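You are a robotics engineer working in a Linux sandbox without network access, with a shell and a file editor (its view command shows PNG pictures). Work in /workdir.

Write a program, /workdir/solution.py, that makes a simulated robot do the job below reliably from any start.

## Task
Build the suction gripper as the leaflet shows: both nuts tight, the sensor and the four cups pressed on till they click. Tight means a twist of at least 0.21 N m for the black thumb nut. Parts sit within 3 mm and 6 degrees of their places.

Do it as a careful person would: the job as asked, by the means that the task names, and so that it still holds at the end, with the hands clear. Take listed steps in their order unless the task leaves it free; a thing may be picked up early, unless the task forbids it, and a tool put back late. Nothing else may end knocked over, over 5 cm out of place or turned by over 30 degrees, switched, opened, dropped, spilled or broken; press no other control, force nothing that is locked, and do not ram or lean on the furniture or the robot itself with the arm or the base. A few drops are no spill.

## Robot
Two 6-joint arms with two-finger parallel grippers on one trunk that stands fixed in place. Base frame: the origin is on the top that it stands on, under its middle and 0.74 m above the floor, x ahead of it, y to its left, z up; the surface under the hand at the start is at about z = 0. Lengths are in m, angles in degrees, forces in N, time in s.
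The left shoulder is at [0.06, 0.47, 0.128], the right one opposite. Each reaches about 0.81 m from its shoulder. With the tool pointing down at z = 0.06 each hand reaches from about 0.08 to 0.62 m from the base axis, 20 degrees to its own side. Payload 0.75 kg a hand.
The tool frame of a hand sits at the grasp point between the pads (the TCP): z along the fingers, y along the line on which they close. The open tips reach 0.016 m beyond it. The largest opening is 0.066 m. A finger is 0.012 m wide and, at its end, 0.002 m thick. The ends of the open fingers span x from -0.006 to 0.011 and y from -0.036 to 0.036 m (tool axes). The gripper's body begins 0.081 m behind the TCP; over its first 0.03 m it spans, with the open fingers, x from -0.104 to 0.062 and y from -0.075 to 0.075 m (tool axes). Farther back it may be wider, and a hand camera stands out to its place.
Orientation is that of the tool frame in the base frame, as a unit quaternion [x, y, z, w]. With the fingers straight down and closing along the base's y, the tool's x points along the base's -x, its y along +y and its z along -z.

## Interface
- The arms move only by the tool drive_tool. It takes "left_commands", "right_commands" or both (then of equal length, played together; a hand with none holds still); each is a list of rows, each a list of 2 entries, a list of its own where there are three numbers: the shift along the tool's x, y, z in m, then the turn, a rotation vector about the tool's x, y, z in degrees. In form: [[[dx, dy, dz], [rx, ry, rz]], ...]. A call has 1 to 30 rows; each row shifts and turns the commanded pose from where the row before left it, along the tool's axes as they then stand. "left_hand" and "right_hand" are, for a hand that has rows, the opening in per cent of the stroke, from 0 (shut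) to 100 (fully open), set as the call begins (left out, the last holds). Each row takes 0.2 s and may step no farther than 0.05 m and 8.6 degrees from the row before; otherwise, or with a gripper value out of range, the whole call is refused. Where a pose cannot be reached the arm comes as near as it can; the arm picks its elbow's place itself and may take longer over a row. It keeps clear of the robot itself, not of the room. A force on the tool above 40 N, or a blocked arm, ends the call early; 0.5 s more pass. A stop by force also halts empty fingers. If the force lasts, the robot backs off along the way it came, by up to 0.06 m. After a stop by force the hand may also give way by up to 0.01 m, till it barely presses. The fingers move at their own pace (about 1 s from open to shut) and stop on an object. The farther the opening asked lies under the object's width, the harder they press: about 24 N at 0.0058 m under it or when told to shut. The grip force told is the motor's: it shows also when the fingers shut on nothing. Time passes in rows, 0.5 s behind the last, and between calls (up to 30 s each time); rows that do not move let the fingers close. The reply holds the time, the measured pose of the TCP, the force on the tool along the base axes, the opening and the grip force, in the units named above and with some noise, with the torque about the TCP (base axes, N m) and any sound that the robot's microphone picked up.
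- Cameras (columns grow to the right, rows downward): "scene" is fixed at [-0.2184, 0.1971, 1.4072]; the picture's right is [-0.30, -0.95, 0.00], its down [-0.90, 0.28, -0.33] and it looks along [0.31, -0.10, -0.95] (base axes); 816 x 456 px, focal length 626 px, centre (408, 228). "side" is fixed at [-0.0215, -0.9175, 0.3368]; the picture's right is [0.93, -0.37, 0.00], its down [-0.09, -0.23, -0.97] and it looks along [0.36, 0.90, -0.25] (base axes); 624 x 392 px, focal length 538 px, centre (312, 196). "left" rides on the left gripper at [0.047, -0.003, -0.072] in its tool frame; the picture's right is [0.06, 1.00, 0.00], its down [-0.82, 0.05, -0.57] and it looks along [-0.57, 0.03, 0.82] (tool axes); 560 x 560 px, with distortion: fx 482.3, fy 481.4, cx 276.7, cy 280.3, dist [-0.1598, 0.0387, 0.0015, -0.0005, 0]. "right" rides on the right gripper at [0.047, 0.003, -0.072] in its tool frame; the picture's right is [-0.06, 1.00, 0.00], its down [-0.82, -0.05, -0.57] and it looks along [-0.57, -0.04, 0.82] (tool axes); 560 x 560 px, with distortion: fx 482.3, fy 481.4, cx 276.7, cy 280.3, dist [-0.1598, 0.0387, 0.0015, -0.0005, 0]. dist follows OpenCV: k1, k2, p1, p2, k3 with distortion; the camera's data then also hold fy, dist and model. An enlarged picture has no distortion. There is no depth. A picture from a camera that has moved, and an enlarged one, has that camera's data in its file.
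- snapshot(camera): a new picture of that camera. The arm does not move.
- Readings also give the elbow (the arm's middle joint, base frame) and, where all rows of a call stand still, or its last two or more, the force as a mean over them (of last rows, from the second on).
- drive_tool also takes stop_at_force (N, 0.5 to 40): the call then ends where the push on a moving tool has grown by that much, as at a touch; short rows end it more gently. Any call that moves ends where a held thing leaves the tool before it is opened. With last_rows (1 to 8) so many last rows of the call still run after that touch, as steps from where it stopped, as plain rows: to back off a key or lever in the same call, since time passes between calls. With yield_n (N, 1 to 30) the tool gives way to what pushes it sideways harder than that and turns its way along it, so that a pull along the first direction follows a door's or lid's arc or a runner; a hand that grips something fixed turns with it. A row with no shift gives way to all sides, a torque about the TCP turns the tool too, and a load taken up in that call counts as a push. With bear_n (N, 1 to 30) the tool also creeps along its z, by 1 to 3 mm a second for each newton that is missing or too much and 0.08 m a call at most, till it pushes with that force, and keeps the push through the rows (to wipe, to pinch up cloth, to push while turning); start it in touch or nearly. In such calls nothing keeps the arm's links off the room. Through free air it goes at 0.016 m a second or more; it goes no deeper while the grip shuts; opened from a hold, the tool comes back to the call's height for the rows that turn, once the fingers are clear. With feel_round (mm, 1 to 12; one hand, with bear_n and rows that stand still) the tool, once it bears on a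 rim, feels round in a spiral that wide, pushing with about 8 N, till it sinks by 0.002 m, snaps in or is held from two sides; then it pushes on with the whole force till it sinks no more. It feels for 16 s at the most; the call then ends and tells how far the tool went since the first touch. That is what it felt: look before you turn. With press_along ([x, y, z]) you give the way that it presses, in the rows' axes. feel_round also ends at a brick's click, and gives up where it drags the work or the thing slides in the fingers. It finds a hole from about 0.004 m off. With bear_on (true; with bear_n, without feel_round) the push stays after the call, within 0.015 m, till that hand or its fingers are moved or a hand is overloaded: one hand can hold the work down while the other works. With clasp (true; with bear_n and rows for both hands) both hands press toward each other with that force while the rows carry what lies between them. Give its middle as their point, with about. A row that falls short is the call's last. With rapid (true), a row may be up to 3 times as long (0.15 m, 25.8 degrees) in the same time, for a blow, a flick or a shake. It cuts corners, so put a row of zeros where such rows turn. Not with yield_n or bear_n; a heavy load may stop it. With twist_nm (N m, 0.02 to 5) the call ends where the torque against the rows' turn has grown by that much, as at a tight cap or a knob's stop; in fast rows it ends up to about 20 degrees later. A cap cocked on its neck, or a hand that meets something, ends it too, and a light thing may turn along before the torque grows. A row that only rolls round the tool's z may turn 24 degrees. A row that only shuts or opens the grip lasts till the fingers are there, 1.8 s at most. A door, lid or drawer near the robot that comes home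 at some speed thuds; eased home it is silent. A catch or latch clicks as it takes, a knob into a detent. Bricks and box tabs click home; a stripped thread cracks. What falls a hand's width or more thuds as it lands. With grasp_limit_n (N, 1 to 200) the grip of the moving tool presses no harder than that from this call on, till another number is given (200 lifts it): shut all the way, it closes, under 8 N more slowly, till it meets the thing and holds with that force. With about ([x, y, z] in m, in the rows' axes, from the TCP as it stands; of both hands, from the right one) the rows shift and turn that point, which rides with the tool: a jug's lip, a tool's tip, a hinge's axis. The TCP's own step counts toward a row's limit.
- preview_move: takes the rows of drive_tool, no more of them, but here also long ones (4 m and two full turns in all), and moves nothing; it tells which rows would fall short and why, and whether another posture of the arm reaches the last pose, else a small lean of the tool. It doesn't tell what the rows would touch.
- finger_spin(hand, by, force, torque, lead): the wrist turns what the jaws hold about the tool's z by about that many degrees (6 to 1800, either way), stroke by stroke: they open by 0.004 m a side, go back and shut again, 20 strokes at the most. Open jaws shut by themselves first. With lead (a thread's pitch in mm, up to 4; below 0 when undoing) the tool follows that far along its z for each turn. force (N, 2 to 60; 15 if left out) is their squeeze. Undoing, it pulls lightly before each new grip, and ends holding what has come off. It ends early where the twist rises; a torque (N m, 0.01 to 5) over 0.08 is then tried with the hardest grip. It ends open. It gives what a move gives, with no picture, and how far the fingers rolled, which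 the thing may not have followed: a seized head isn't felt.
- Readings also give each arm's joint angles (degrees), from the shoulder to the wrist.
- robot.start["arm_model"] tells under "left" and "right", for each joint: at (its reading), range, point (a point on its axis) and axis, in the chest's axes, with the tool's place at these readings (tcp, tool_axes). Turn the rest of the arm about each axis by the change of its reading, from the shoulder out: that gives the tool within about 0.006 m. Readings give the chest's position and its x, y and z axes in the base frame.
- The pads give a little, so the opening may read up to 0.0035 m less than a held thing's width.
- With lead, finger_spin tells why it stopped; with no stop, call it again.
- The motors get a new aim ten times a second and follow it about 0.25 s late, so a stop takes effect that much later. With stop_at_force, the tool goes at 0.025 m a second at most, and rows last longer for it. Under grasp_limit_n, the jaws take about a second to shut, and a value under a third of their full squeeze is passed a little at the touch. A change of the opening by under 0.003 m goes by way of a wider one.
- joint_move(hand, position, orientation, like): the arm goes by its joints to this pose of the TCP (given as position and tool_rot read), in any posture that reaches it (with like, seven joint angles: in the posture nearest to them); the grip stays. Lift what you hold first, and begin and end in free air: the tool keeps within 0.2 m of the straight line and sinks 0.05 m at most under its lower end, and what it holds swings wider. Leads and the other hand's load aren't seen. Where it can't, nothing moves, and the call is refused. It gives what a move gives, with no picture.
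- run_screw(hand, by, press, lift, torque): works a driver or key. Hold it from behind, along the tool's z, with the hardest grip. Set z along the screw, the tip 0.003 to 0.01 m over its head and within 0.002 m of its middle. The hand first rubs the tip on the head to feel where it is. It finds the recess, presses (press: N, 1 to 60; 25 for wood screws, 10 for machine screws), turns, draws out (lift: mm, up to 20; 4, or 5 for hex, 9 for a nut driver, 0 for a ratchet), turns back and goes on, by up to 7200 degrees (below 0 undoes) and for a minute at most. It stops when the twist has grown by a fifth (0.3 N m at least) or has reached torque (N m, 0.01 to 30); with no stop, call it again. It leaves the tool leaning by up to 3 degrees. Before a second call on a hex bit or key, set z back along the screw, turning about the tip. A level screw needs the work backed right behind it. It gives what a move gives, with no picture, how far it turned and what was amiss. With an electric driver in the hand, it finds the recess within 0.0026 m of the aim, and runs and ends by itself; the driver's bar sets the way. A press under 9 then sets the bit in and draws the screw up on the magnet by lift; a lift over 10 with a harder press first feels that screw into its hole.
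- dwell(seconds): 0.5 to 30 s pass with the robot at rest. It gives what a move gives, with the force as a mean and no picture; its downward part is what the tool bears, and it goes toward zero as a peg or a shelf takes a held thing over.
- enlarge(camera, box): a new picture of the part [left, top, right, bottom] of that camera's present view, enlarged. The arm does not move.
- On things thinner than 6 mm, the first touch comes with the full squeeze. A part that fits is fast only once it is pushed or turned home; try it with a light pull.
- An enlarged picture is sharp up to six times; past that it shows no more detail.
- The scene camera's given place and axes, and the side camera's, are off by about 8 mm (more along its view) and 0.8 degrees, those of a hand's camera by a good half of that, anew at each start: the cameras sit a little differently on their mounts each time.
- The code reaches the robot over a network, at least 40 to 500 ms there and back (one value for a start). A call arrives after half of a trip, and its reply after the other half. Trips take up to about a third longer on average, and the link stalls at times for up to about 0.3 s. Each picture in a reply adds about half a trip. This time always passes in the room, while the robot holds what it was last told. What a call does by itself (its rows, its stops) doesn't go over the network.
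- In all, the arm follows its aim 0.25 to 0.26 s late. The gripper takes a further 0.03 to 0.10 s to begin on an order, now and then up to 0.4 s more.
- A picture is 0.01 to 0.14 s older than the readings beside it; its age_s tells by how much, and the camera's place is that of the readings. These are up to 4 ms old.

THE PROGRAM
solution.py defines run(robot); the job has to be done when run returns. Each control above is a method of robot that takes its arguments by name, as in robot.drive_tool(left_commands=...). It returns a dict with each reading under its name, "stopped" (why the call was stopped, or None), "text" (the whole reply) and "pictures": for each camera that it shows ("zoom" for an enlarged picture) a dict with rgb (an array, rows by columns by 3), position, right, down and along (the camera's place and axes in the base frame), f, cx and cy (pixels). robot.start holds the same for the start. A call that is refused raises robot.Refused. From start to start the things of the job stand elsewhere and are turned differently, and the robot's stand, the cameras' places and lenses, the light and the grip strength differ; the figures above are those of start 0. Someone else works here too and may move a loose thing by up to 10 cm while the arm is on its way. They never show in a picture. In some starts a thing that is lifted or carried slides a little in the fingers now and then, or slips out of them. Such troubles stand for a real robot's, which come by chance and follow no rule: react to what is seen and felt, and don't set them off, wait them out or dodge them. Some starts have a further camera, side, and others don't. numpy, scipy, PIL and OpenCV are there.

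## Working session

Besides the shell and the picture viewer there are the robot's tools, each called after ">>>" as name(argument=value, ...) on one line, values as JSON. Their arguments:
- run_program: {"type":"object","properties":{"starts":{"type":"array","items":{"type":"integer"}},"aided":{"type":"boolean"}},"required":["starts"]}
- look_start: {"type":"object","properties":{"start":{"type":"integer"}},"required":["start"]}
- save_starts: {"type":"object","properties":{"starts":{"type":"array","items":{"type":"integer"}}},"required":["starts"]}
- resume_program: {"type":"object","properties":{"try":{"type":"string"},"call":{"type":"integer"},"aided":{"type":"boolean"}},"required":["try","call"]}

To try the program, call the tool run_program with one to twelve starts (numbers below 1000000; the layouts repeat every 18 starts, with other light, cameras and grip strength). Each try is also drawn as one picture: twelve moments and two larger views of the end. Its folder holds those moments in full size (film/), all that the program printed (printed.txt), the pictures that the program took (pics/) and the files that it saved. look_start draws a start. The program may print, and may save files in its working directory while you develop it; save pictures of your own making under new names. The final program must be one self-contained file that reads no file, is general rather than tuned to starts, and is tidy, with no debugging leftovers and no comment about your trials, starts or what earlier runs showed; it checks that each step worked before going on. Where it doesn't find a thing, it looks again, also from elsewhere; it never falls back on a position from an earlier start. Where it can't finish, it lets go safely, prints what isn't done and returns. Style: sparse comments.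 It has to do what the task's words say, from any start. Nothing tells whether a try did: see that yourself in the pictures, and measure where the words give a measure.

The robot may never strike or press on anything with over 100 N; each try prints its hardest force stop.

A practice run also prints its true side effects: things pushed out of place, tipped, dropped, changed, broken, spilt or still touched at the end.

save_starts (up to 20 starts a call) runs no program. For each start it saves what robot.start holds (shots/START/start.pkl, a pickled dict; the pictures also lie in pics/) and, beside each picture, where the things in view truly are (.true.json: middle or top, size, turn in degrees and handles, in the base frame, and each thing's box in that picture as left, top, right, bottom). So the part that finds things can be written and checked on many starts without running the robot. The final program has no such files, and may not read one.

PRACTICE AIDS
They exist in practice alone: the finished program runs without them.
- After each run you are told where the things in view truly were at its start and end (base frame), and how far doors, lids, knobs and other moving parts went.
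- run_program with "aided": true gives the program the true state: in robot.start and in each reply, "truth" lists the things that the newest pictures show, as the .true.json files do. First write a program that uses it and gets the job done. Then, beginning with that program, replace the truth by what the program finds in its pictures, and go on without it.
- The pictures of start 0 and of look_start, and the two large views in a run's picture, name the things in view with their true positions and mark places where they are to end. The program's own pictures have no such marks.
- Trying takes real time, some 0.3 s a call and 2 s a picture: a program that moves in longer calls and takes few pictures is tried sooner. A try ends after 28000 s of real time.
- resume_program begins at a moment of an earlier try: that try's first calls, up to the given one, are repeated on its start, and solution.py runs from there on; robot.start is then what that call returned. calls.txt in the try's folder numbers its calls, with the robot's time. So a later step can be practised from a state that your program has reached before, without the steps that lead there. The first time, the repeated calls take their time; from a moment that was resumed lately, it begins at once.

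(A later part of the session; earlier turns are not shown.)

```bash
cd /workdir/runs/003_start0; ls . ; head -56 printed.txt | cut -c1-170; python3 - <<'E'
import pickle,cv2,numpy as np
L=pickle.load(open('log.pkl','rb'))
ims=[r['pictures']['left']['rgb'][:,:,::-1] for n,t,k,r in L if t=='view']
print(len(ims))
ims=[cv2.resize(i,(400,400),interpolation=cv2.INTER_AREA) for i in ims]
while len(ims)%4: ims.append(ims[0]*0)
cv2.imwrite('/workdir/pics/a.png',np.vstack([np.hstack(ims[i:i+4]) for i in range(0,len(ims),4)]))
ims=[list(r['pictures'].values())[0]['rgb'][:,:,::-1] for n,t,k,r in L if t in('grip','fing')]
ims=[cv2.resize(i,(400,400),interpolation=cv2.INTER_AREA) for i in ims]
cv2.imwrite('/workdir/pics/b.png',np.vstack([np.hstack(ims[i:i+4]) for i in range(0,len(ims),4)]))
E
```

```text
calls.txt
film
film.png
log.pkl
pics
printed.txt
solution.py
jm [ 0.3  -0.45  0.25] 2.2 [0.3027, -0.4482, 0.2445] [-0.001, 1.0, -0.002, -0.013] [6.2, 0.7, 4.4] [5.2, -20.7, 0.0, 107.9, 0.0, 94.4, 5.0] None
jm [0.271 0.052 0.18 ] 3.7 [0.2702, 0.0561, 0.1737] [0.497, 0.868, 0.006, -0.01] [-4.3, 9.1, -3.2] [63.1, 22.3, 0.0, 69.5, 0.0, 89.5, 3.4] None
jm [0.251 0.086 0.18 ] 5.1 [0.2524, 0.0845, 0.1641] [0.501, 0.865, 0.011, -0.017] [5.4, -9.5, 1.9] [63.5, 16.2, 0.0, 80.7, 0.0, 85.4, 3.2] None
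jm [0.301 0.076 0.18 ] 6.8 [0.299, 0.0773, 0.1738] [0.763, 0.646, 0.001, -0.009] [-5.9, 9.5, -5.2] [58.6, 21.1, 0.0, 71.4, 0.0, 88.5, -40.9] None
jm [0.329 0.049 0.18 ] 8.5 [0.327, 0.0505, 0.1725] [0.938, 0.345, -0.002, -0.009] [-8.9, 10.9, -5.9] [57.5, 30.0, 0.0, 57.3, 0.0, 93.9, -82.1] None
jm [0.235 0.038 0.18 ] 11.4 [0.2359, 0.0362, 0.1608] [0.176, 0.984, 0.017, -0.01] [4.8, -12.9, 3.5] [67.9, 24.1, 0.0, 69.3, 0.0, 89.0, 47.7] None
jm [ 0.235 -0.004  0.18 ] 13.1 [0.2354, -0.0012, 0.1728] [-0.171, 0.985, 0.009, -0.002] [-4.8, 14.3, -5.3] [69.6, 31.4, 0.0, 54.8, 0.0, 94.8, 89.2] None
jm [ 0.271 -0.018  0.18 ] 14.9 [0.2696, -0.0167, 0.1724] [-0.497, 0.868, 0.01, 0.001] [-6.5, 16.2, -5.8] [66.7, 39.9, 0.0, 40.1, 0.0, 101.1, 126.2] None
jm [0.291 0.017 0.18 ] 16.6 [0.2905, 0.0145, 0.1574] [0.763, -0.646, -0.021, -0.009] [7.2, -15.0, 3.6] [63.1, 34.8, 0.0, 52.1, 0.0, 95.7, 162.6] None
jm [0.291 0.017 0.18 ] 21.3 [0.2909, 0.0168, 0.1583] [1.0, 0.001, -0.011, -0.022] [3.5, -8.2, 0.9] [63.0, 34.4, 0.0, 52.6, -0.1, 95.7, -116.9] None
jm [0.241 0.104 0.15 ] 24.1 [0.2419, 0.1033, 0.1369] [0.496, 0.855, -0.075, 0.134] [4.6, -8.6, 2.5] [64.3, 1.2, 0.0, 108.2, -1.8, 53.1, 4.9] None
jm [0.241 0.104 0.13 ] 25.8 [0.2417, 0.1045, 0.1178] [0.478, 0.831, -0.14, 0.247] [4.1, -7.7, 0.4] [65.1, -4.1, 0.0, 123.3, -6.5, 28.1, 10.1] None
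jm [0.291 0.137 0.12 ] 28.2 [0.291, 0.1365, 0.1194] [0.654, 0.653, -0.269, 0.27] [0.8, -1.0, 2.9] [39.9, -1.4, 0.0, 125.5, 58.2, 39.4, -91.7] None
jm [0.178 0.058 0.12 ] 31.5 [0.179, 0.0614, 0.1147] [0.168, 0.94, -0.046, 0.294] [0.4, 8.8, -1.8] [88.2, 8.8, 0.0, 108.3, 140.5, -56.4, -91.5] None
jm [0.291 0.017 0.21 ] 35.9 [0.2889, 0.018, 0.2026] [0.748, -0.63, 0.158, 0.137] [-4.8, 9.0, -5.0] [59.8, 14.0, 0.0, 79.8, 9.6, 63.8, 156.9] None
jm [0.291 0.017 0.21 ] 39.9 [0.2927, 0.0135, 0.1912] [0.9, -0.329, 0.273, 0.09] [3.0, -10.2, 0.8] [69.3, 11.7, 0.0, 88.2, 159.0, -52.4, 37.9] None
jm [0.241 0.104 0.25 ] 44.3 [0.241, 0.1003, 0.2303] [0.498, 0.867, 0.013, -0.021] [-0.8, 1.0, -5.3] [63.9, 12.3, 0.0, 73.6, 0.1, 97.0, 4.1] None
jm [0.26 0.08 0.17] 45.7 [0.2582, 0.0798, 0.1699] [0.499, 0.867, 0.002, -0.004] [1.0, -2.4, 3.9] [63.1, 16.3, 0.0, 79.5, 0.0, 84.8, 3.2] None
zero 47.1 [0.2584, 0.0796, 0.169] [0.499, 0.867, 0.002, -0.004] [0.1, -2.1, 3.5] [63.1, 16.3, 0.0, 79.6, 0.0, 84.7, 3.2] None
zero 48.2 [0.2584, 0.0797, 0.1686] [0.499, 0.867, 0.002, -0.004] [-0.5, -0.5, 3.1] [63.0, 16.3, 0.0, 79.6, 0.0, 84.7, 3.2] None
zero 49.3 [0.2583, 0.0799, 0.1682] [0.499, 0.867, 0.003, -0.004] [-0.6, -0.6, 2.8] [63.0, 16.3, 0.0, 79.7, 0.0, 84.6, 3.2] None
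step 0 1 50.1 [0.2583, 0.08, 0.1676] [0.499, 0.867, 0.003, -0.004] [1.1, -3.7, 3.7] [63.0, 16.3, 0.0, 79.8, 0.0, 84.5, 3.2] None
step 0 1 51.1 [0.2579, 0.0814, 0.165] [0.498, 0.867, 0.005, -0.007] [2.5, -4.9, 3.9] [63.0, 16.4, 0.0, 80.2, 0.0, 84.4, 3.2] None
step 0 1 52.0 [0.2577, 0.0815, 0.1639] [0.498, 0.867, 0.005, -0.007] [2.6, -4.0, 3.8] [63.0, 16.4, 0.0, 80.4, 0.0, 84.3, 3.2] None
step 0 1 52.9 [0.2572, 0.0828, 0.1616] [0.498, 0.867, 0.006, -0.009] [2.7, -6.0, 2.9] [63.0, 16.4, 0.0, 80.9, 0.0, 84.1, 3.2] None
step 0 1 53.7 [0.2572, 0.083, 0.1614] [0.498, 0.867, 0.006, -0.009] [3.2, -5.5, 1.8] [63.0, 16.4, 0.0, 80.9, 0.0, 84.1, 3.1] None
step 0 1 54.7 [0.2568, 0.0839, 0.1602] [0.499, 0.867, 0.008, -0.012] [3.8, -6.5, 2.5] [63.0, 16.3, 0.0, 81.2, 0.0, 84.1, 3.1] None
step 0 -1 55.6 [0.2568, 0.0841, 0.1601] [0.499, 0.867, 0.008, -0.012] [1.5, -3.3, 2.3] [63.0, 16.3, 0.0, 81.2, 0.0, 84.1, 3.1] None
step 0 -1 56.5 [0.2568, 0.0841, 0.16] [0.499, 0.867, 0.008, -0.012] [-0.1, -1.1, 0.6] [63.0, 16.3, 0.0, 81.3, 0.0, 84.1, 3.1] None
step 0 -1 57.4 [0.2569, 0.0841, 0.1601] [0.499, 0.867, 0.008, -0.012] [-0.6, 1.8, -1.3] [63.0, 16.3, 0.0, 81.2, 0.0, 84.1, 3.1] None
step 0 -1 58.2 [0.257, 0.0839, 0.1604] [0.498, 0.867, 0.007, -0.011] [-3.2, 7.7, -3.0] [63.0, 16.3, 0.0, 81.2, 0.0, 84.1, 3.1] None
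step 0 -1 59.1 [0.2576, 0.0827, 0.162] [0.499, 0.867, 0.006, -0.009] [-4.5, 8.4, -3.2] [63.0, 16.3, 0.0, 80.8, 0.0, 84.1, 3.1] None
step 0 -1 60.0 [0.2582, 0.0821, 0.163] [0.498, 0.867, 0.005, -0.007] [-4.8, 7.7, -3.9] [63.0, 16.3, 0.0, 80.7, 0.0, 84.1, 3.1] None
step 0 -1 60.9 [0.2584, 0.081, 0.1636] [0.498, 0.867, 0.005, -0.006] [-3.4, 9.4, -4.8] [63.0, 16.4, 0.0, 80.4, 0.0, 84.1, 3.1] None
step 0 -1 61.8 [0.2589, 0.0806, 0.1637] [0.498, 0.867, 0.005, -0.006] [-4.7, 9.0, -3.9] [63.0, 16.6, 0.0, 80.2, 0.0, 84.2, 3.1] None
step 1 1 62.7 [0.2591, 0.0805, 0.1636] [0.498, 0.867, 0.005, -0.006] [-4.3, 9.2, -3.8] [63.0, 16.6, 0.0, 80.1, 0.0, 84.2, 3.1] None
step 1 1 64.0 [0.2606, 0.0807, 0.1645] [0.498, 0.867, 0.005, -0.006] [-5.2, 9.7, -4.4] [62.7, 16.7, 0.0, 79.9, 0.0, 84.4, 2.9] None
step 1 1 65.2 [0.2614, 0.0812, 0.1647] [0.498, 0.867, 0.005, -0.006] [-4.3, 6.6, -2.7] [62.6, 16.7, 0.0, 79.8, 0.0, 84.4, 2.8] None
step 1 1 66.4 [0.2625, 0.0813, 0.1647] [0.498, 0.867, 0.004, -0.006] [-3.1, 5.2, 0.4] [62.5, 16.7, 0.0, 79.8, 0.0, 84.4, 2.7] None
step 1 1 67.5 [0.2636, 0.0817, 0.1648] [0.498, 0.867, 0.004, -0.006] [-4.6, 4.9, -2.0] [62.4, 16.7, 0.0, 79.7, 0.0, 84.4, 2.6] None
step 1 1 68.7 [0.2641, 0.0822, 0.1649] [0.498, 0.867, 0.004, -0.006] [-3.8, 5.3, -1.4] [62.2, 16.7, 0.0, 79.7, 0.0, 84.4, 2.4] None
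step 1 -1 69.9 [0.2642, 0.0821, 0.1649] [0.498, 0.867, 0.004, -0.006] [-1.4, 3.1, 0.0] [62.2, 16.7, 0.0, 79.7, 0.0, 84.4, 2.4] None
step 1 -1 71.1 [0.2642, 0.0821, 0.1648] [0.498, 0.867, 0.004, -0.006] [-0.5, 2.2, 0.5] [62.2, 16.8, 0.0, 79.7, 0.0, 84.4, 2.4] None
step 1 -1 72.3 [0.2638, 0.0818, 0.1648] [0.498, 0.867, 0.004, -0.006] [-1.5, 2.3, 0.8] [62.3, 16.8, 0.0, 79.7, 0.0, 84.5, 2.4] None
step 1 -1 73.5 [0.2631, 0.081, 0.1649] [0.499, 0.866, 0.004, -0.006] [-4.1, 7.4, -2.2] [62.5, 16.8, 0.0, 79.6, 0.0, 84.5, 2.5] None
step 1 -1 74.7 [0.2626, 0.0806, 0.1649] [0.499, 0.866, 0.004, -0.006] [-1.5, 2.7, 0.1] [62.5, 16.8, 0.0, 79.6, -0.1, 84.5, 2.6] None
step 1 -1 75.9 [0.2614, 0.0798, 0.165] [0.499, 0.866, 0.004, -0.006] [-2.7, 5.8, -0.9] [62.7, 16.8, 0.0, 79.6, -0.1, 84.5, 2.8] None
step 1 -1 77.1 [0.2603, 0.0791, 0.1649] [0.499, 0.866, 0.004, -0.006] [-3.8, 8.4, -3.3] [62.9, 16.8, 0.0, 79.5, -0.1, 84.5, 2.9] None
step 1 -1 78.3 [0.2596, 0.0789, 0.1648] [0.5, 0.866, 0.004, -0.006] [-1.3, 3.1, -0.2] [63.0, 16.9, 0.0, 79.5, -0.1, 84.5, 3.0] None
step 2 1 79.4 [0.2591, 0.0786, 0.1647] [0.5, 0.866, 0.004, -0.006] [1.0, 0.3, 1.1] [63.1, 16.9, 0.0, 79.5, -0.1, 84.5, 3.1] None
step 2 1 80.3 [0.259, 0.0784, 0.1648] [0.5, 0.866, 0.004, -0.006] [-1.0, 1.4, 1.4] [63.1, 16.9, 0.0, 79.5, -0.1, 84.5, 3.1] None
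step 2 1 81.3 [0.2591, 0.0781, 0.1646] [0.5, 0.866, 0.004, -0.006] [-0.1, 2.2, 2.3] [63.1, 16.9, 0.0, 79.5, -0.1, 84.4, 3.1] None
step 2 1 82.2 [0.2594, 0.0775, 0.164] [0.5, 0.866, 0.003, -0.004] [0.9, -1.3, 4.2] [63.1, 16.9, 0.0, 79.5, -0.1, 84.2, 3.1] None
step 2 1 83.2 [0.2594, 0.0774, 0.1638] [0.5, 0.866, 0.003, -0.004] [1.3, -0.7, 2.8] [63.1, 16.9, 0.0, 79.6, -0.1, 84.1, 3.1] None
step 2 1 84.1 [0.2591, 0.0775, 0.162] [0.5, 0.866, 0.003, -0.003] [2.5, -3.1, 3.4] [63.1, 16.9, 0.0, 79.9, -0.1, 83.7, 3.1] None
step 2 -1 85.0 [0.259, 0.0776, 0.1617] [0.5, 0.866, 0.003, -0.004] [1.7, -2.0, 3.8] [63.1, 17.0, 0.0, 80.0, -0.1, 83.7, 3.1] None
16
```

View /workdir/pics/a.png

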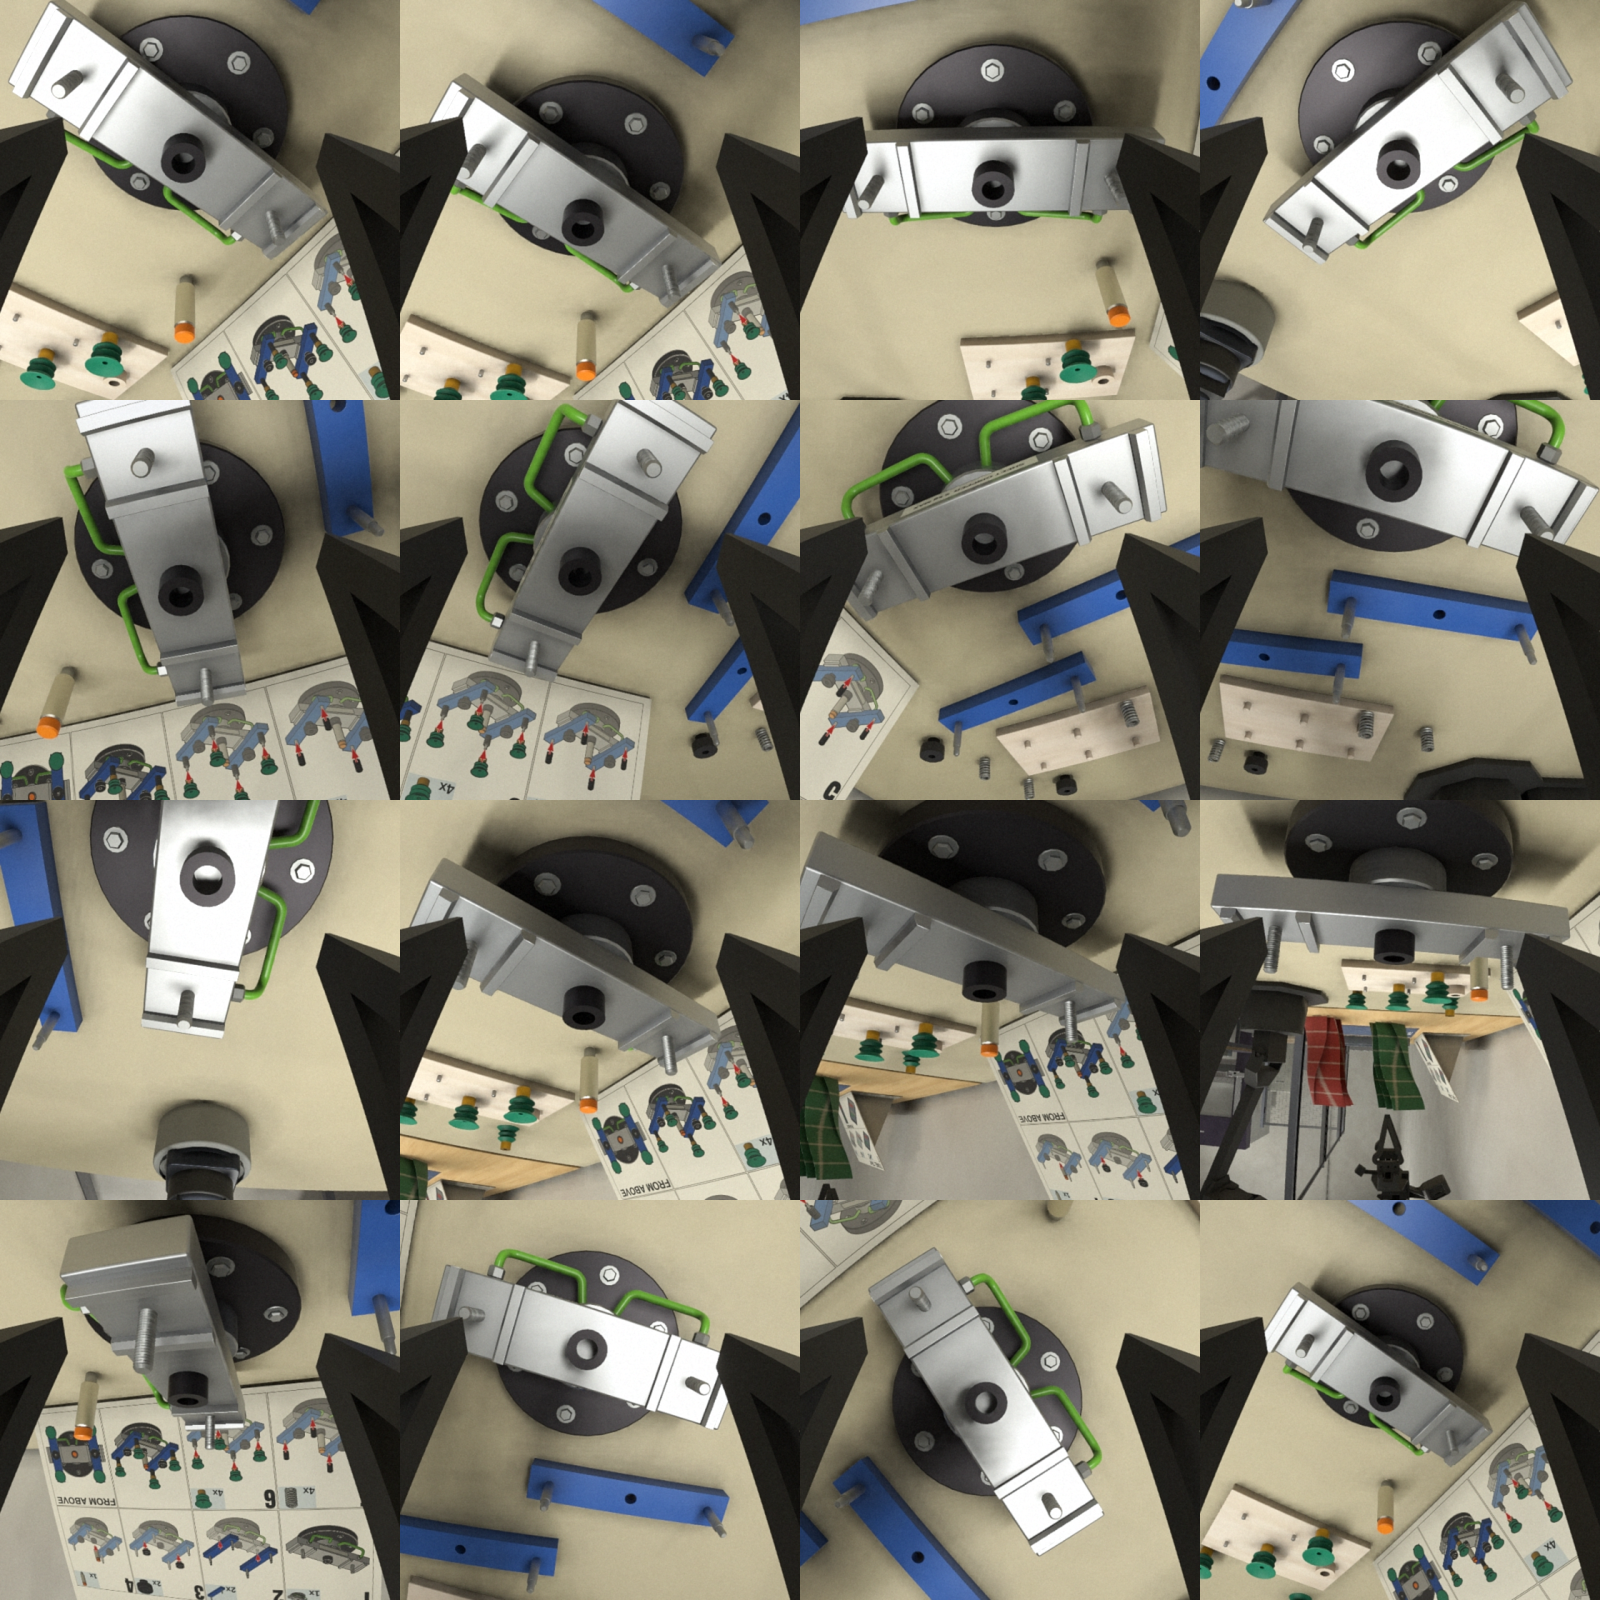

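View /workdir/pics/b.png

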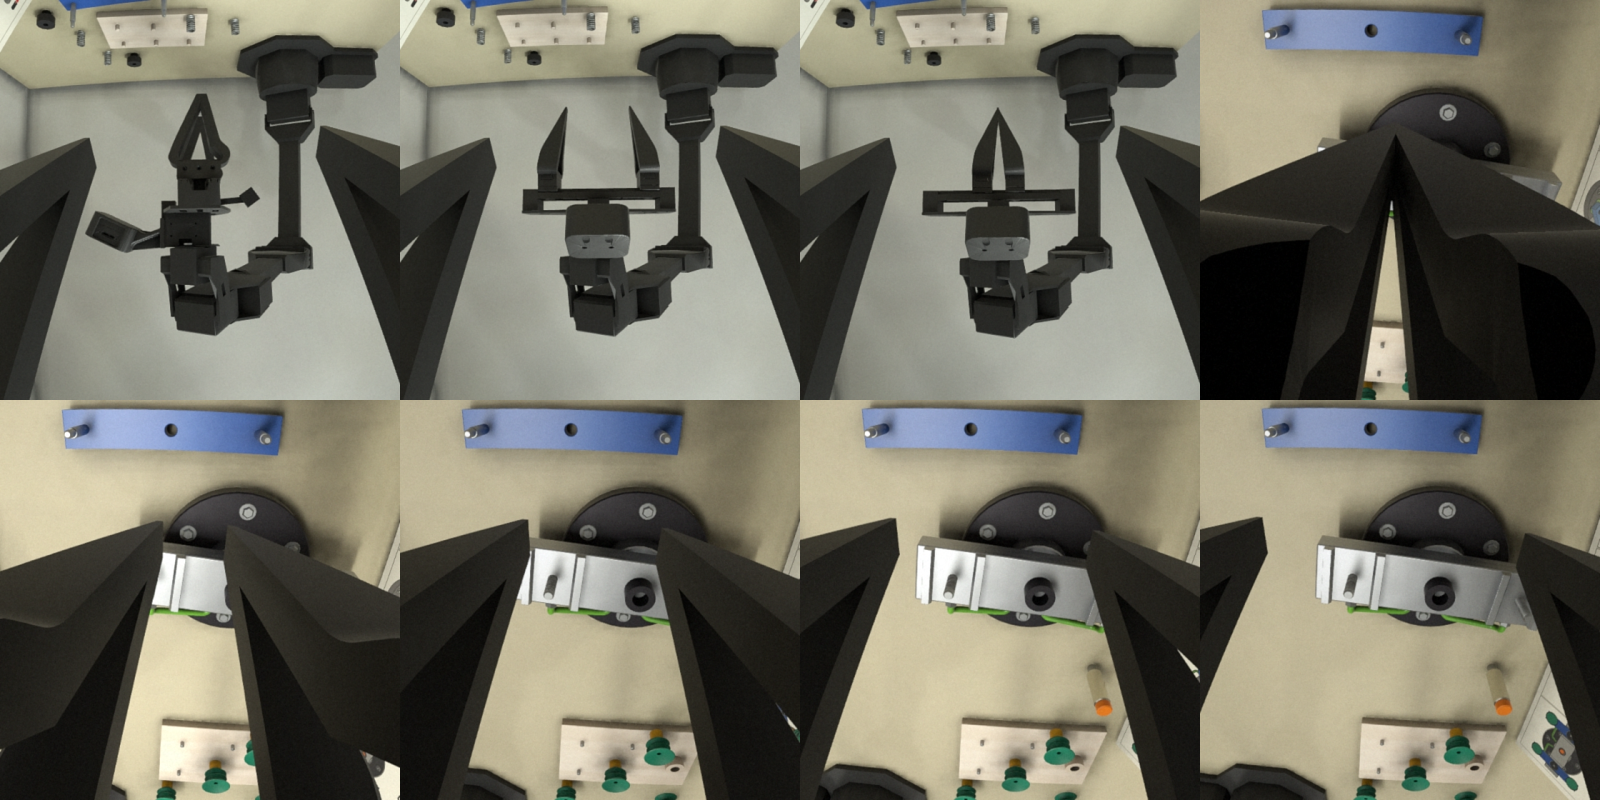

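```bash
cd /workdir; cat > solution.py <<'E'
import numpy as np, cv2, time, pickle
from scipy.spatial.transform import Rotation as Rot
LOG=[]
def ori(yaw,tilt=0):
    return Rot.from_euler('z',yaw,degrees=True)*Rot.from_quat([0,1,0,0])*Rot.from_euler('y',-tilt,degrees=True)
def run(robot):
    t0=time.time()
    def call(name,tag='',**k):
        try: r=getattr(robot,name)(**k)
        except robot.Refused as e:
            print('refused',name,k,e); return None
        LOG.append((name,tag,k,r))
        return r
    LOG.append(('start','',{},robot.start))
    def jm(h,p,R): 
        return call('joint_move',hand=h,position=list(map(float,p)),orientation=R.as_quat().tolist())
    for h,s in (('left',1),('right',-1)):
        jm(h,[0.3,0.45*s,0.25],ori(0))
    r=call('snapshot',camera='scene',tag='scene')
    things=r['truth']
    pic=r['pictures']['scene']
    for th in things:
        n=th['name']
        if n in('leaflet','gripper body'): continue
        c=np.array(th['centre']); h='left' if c[1]>0 else 'right'
        sh=np.array([0.06,0.47 if h=='left' else -0.47])
        yaw=np.degrees(np.arctan2(*(c[:2]-sh)[::-1]))
        if np.linalg.norm(c[:2]-sh)<0.2: continue
        big='arm' in n or 'board' in n
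        for tilt,dz,back in ((0,0.13 if big else 0.075,0.01),(30,0.1 if big else 0.065,0.13 if big else 0.07)):
            a=np.radians(yaw)
            p=np.array([c[0]-back*np.cos(a),c[1]-back*np.sin(a),dz+0.03])
            if np.linalg.norm(p[:2]-sh)<0.25 and tilt: continue
            if p[0]>0.42 and abs(p[1])<0.3: continue
            if not jm(h,p+[0,0,0.05],ori(yaw,tilt)): continue
            if not jm(h,p,ori(yaw,tilt)): continue
            call('snapshot',camera=h,tag=('part',th,tilt))
            jm(h,p+[0,0,0.08],ori(yaw,tilt))
    print(time.time()-t0,len(LOG))
    pickle.dump(LOG,open('log.pkl','wb'))
E
```

```text
(no output)
```

>>> run_program(starts=[0,2], aided=true)

```text
start 0: the program ran to its end; ended at 87 s after 79 calls; force stops 0; side effects: none; picture: runs/004_start0/film.png
truly, at the start (base frame, m): gripper body middle [0.291, 0.017, 0.044], turned -5.0 degrees; blue cross arm middle [0.229, 0.131, 0.028], turned -89.0 degrees; blue cross arm middle [0.363, 0.213, 0.028], turned -86.0 degrees; stem spring middle [0.43, 0.412, 0.014], turned 62.0 degrees; stem spring middle [0.456, 0.326, 0.014], turned -109.0 degrees; stem spring middle [0.259, 0.279, 0.026], turned 18.0 degrees; stem spring middle [0.184, 0.314, 0.014], turned 28.0 degrees; black thumb nut middle [0.491, 0.257, 0.011], turned 106.0 degrees; black thumb nut middle [0.38, 0.431, 0.011], turned -101.0 degrees; green suction cup middle [0.305, -0.306, 0.031], turned -120.0 degrees; green suction cup middle [0.234, -0.39, 0.019], turned -124.0 degrees; green suction cup middle [0.408, -0.435, 0.019], turned -173.0 degrees; green suction cup middle [0.353, -0.231, 0.031], turned -77.0 degrees; sheet sensor middle [0.379, -0.119, 0.034], turned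 -78.0 degrees; leaflet middle [0.541, -0.052, 0.133], turned -89.0 degrees; spring board middle [0.324, 0.327, 0.012], turned -93.0 degrees
truly, at the end (base frame, m): gripper body middle [0.291, 0.017, 0.044], turned -5.0 degrees; blue cross arm middle [0.229, 0.131, 0.028], turned -89.0 degrees; blue cross arm middle [0.363, 0.213, 0.028], turned -86.0 degrees; stem spring middle [0.43, 0.412, 0.014], turned 62.0 degrees; stem spring middle [0.456, 0.326, 0.014], turned -109.0 degrees; stem spring middle [0.259, 0.279, 0.026], turned 18.0 degrees; stem spring middle [0.184, 0.314, 0.014], turned 28.0 degrees; black thumb nut middle [0.491, 0.257, 0.011], turned 106.0 degrees; black thumb nut middle [0.38, 0.431, 0.011], turned -101.0 degrees; green suction cup middle [0.305, -0.306, 0.031], turned -120.0 degrees; green suction cup middle [0.234, -0.39, 0.019], turned -124.0 degrees; green suction cup middle [0.408, -0.435, 0.019], turned -173.0 degrees; green suction cup middle [0.348, -0.276, 0.031], turned -81.0 degrees; sheet sensor middle [0.379, -0.119, 0.034], turned -78.0 degrees; cup board middle [0.323, -0.295, 0.013], turned -92.0 degrees; spring board middle [0.324, 0.327, 0.012], turned -93.0 degrees
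92.82503604888916 80

start 2: the program ran to its end; ended at 85 s after 71 calls; force stops 0; side effects: none; picture: runs/004_start2/film.png
truly, at the start (base frame, m): gripper body middle [0.303, -0.018, 0.044], turned -92.0 degrees; blue cross arm middle [0.287, 0.137, 0.028], turned -99.0 degrees; blue cross arm middle [0.251, 0.198, 0.028], turned -91.0 degrees; stem spring middle [0.156, 0.146, 0.014], turned 29.0 degrees; stem spring middle [0.165, 0.317, 0.014], turned 144.0 degrees; stem spring middle [0.172, 0.35, 0.014], turned 73.0 degrees; stem spring middle [0.36, 0.398, 0.007], turned -13.0 degrees; black thumb nut middle [0.432, 0.289, 0.014], turned -87.0 degrees; black thumb nut middle [0.285, 0.354, 0.024], turned 165.0 degrees; green suction cup middle [0.271, -0.39, 0.019], turned -33.0 degrees; green suction cup middle [0.393, -0.281, 0.019], turned -123.0 degrees; green suction cup middle [0.352, -0.188, 0.019], turned 10.0 degrees; green suction cup middle [0.141, -0.144, 0.019], turned 150.0 degrees; sheet sensor middle [0.14, -0.299, 0.034], turned -13.0 degrees; leaflet middle [0.507, -0.008, 0.133], turned -90.0 degrees; cup board middle [0.278, -0.264, 0.013], turned -94.0 degrees
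truly, at the end (base frame, m): gripper body middle [0.303, -0.018, 0.044], turned -92.0 degrees; blue cross arm middle [0.287, 0.137, 0.028], turned -99.0 degrees; blue cross arm middle [0.251, 0.198, 0.028], turned -91.0 degrees; stem spring middle [0.156, 0.146, 0.014], turned 29.0 degrees; stem spring middle [0.165, 0.317, 0.014], turned 144.0 degrees; stem spring middle [0.172, 0.35, 0.014], turned 73.0 degrees; stem spring middle [0.36, 0.398, 0.007], turned -13.0 degrees; black thumb nut middle [0.432, 0.289, 0.014], turned -87.0 degrees; black thumb nut middle [0.285, 0.354, 0.024], turned 165.0 degrees; green suction cup middle [0.271, -0.39, 0.019], turned -33.0 degrees; green suction cup middle [0.393, -0.281, 0.019], turned -123.0 degrees; green suction cup middle [0.352, -0.188, 0.019], turned 10.0 degrees; green suction cup middle [0.141, -0.144, 0.019], turned 150.0 degrees; sheet sensor middle [0.14, -0.299, 0.034], turned -13.0 degrees; cup board middle [0.278, -0.264, 0.013], turned -94.0 degrees; spring board middle [0.329, 0.324, 0.012], turned -103.0 degrees
86.31421756744385 72
```

```bash
cd /workdir; ls runs; cat runs/004*/printed.txt runs/005*/printed.txt
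```

```text
002_start0
003_start0
004_start0
004_start2
92.82503604888916 80
86.31421756744385 72cat: 'runs/005*/printed.txt': No such file or directory
```

```bash
cd /workdir; cat > dev/util.py <<'E'
import numpy as np, cv2, pickle
def proj(p,P):
    P=np.atleast_2d(P)-p['position']
    X=np.stack([P@p['right'],P@p['down'],P@p['along']],1)
    x=X[:,0]/X[:,2]; y=X[:,1]/X[:,2]
    if 'dist' in p:
        k1,k2,p1,p2,k3=p['dist']; r=x*x+y*y; s=1+k1*r+k2*r*r
        x,y=x*s+2*p1*x*y+p2*(r+2*x*x),y*s+p1*(r+2*y*y)+2*p2*x*y
    return np.stack([p['f']*x+p['cx'],p.get('fy',p['f'])*y+p['cy']],1)
def sheet(ims,name,cols=4,size=None):
    ims=[cv2.resize(i,size,interpolation=cv2.INTER_CUBIC if size[0]>i.shape[1] else cv2.INTER_AREA) if size else i for i in ims]
    while len(ims)%cols: ims.append(ims[0]*0)
    cv2.imwrite('/workdir/pics/'+name+'.png',np.vstack([np.hstack(ims[i:i+cols]) for i in range(0,len(ims),cols)])[:,:,::-1])
def crop(im,c,h):
    return cv2.getRectSubPix(im,(2*h,2*h),(float(c[0]),float(c[1])))
E
cd dev; python3 - <<'E'
from util import *
ims=[]
for s in (0,2):
    L=pickle.load(open(f'../runs/004_start{s}/log.pkl','rb'))
    for n,t,k,r in L:
        if t and t[0]=='part':
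            p=list(r['pictures'].values())[0]
            if 'arm' in t[1]['name'] or 'board' in t[1]['name']: continue
            c=proj(p,t[1]['centre'])[0]
            ims.append(crop(p['rgb'],c,110))
print(len(ims))
sheet(ims,'a',7,(230,230))
E
```

```text
26
```

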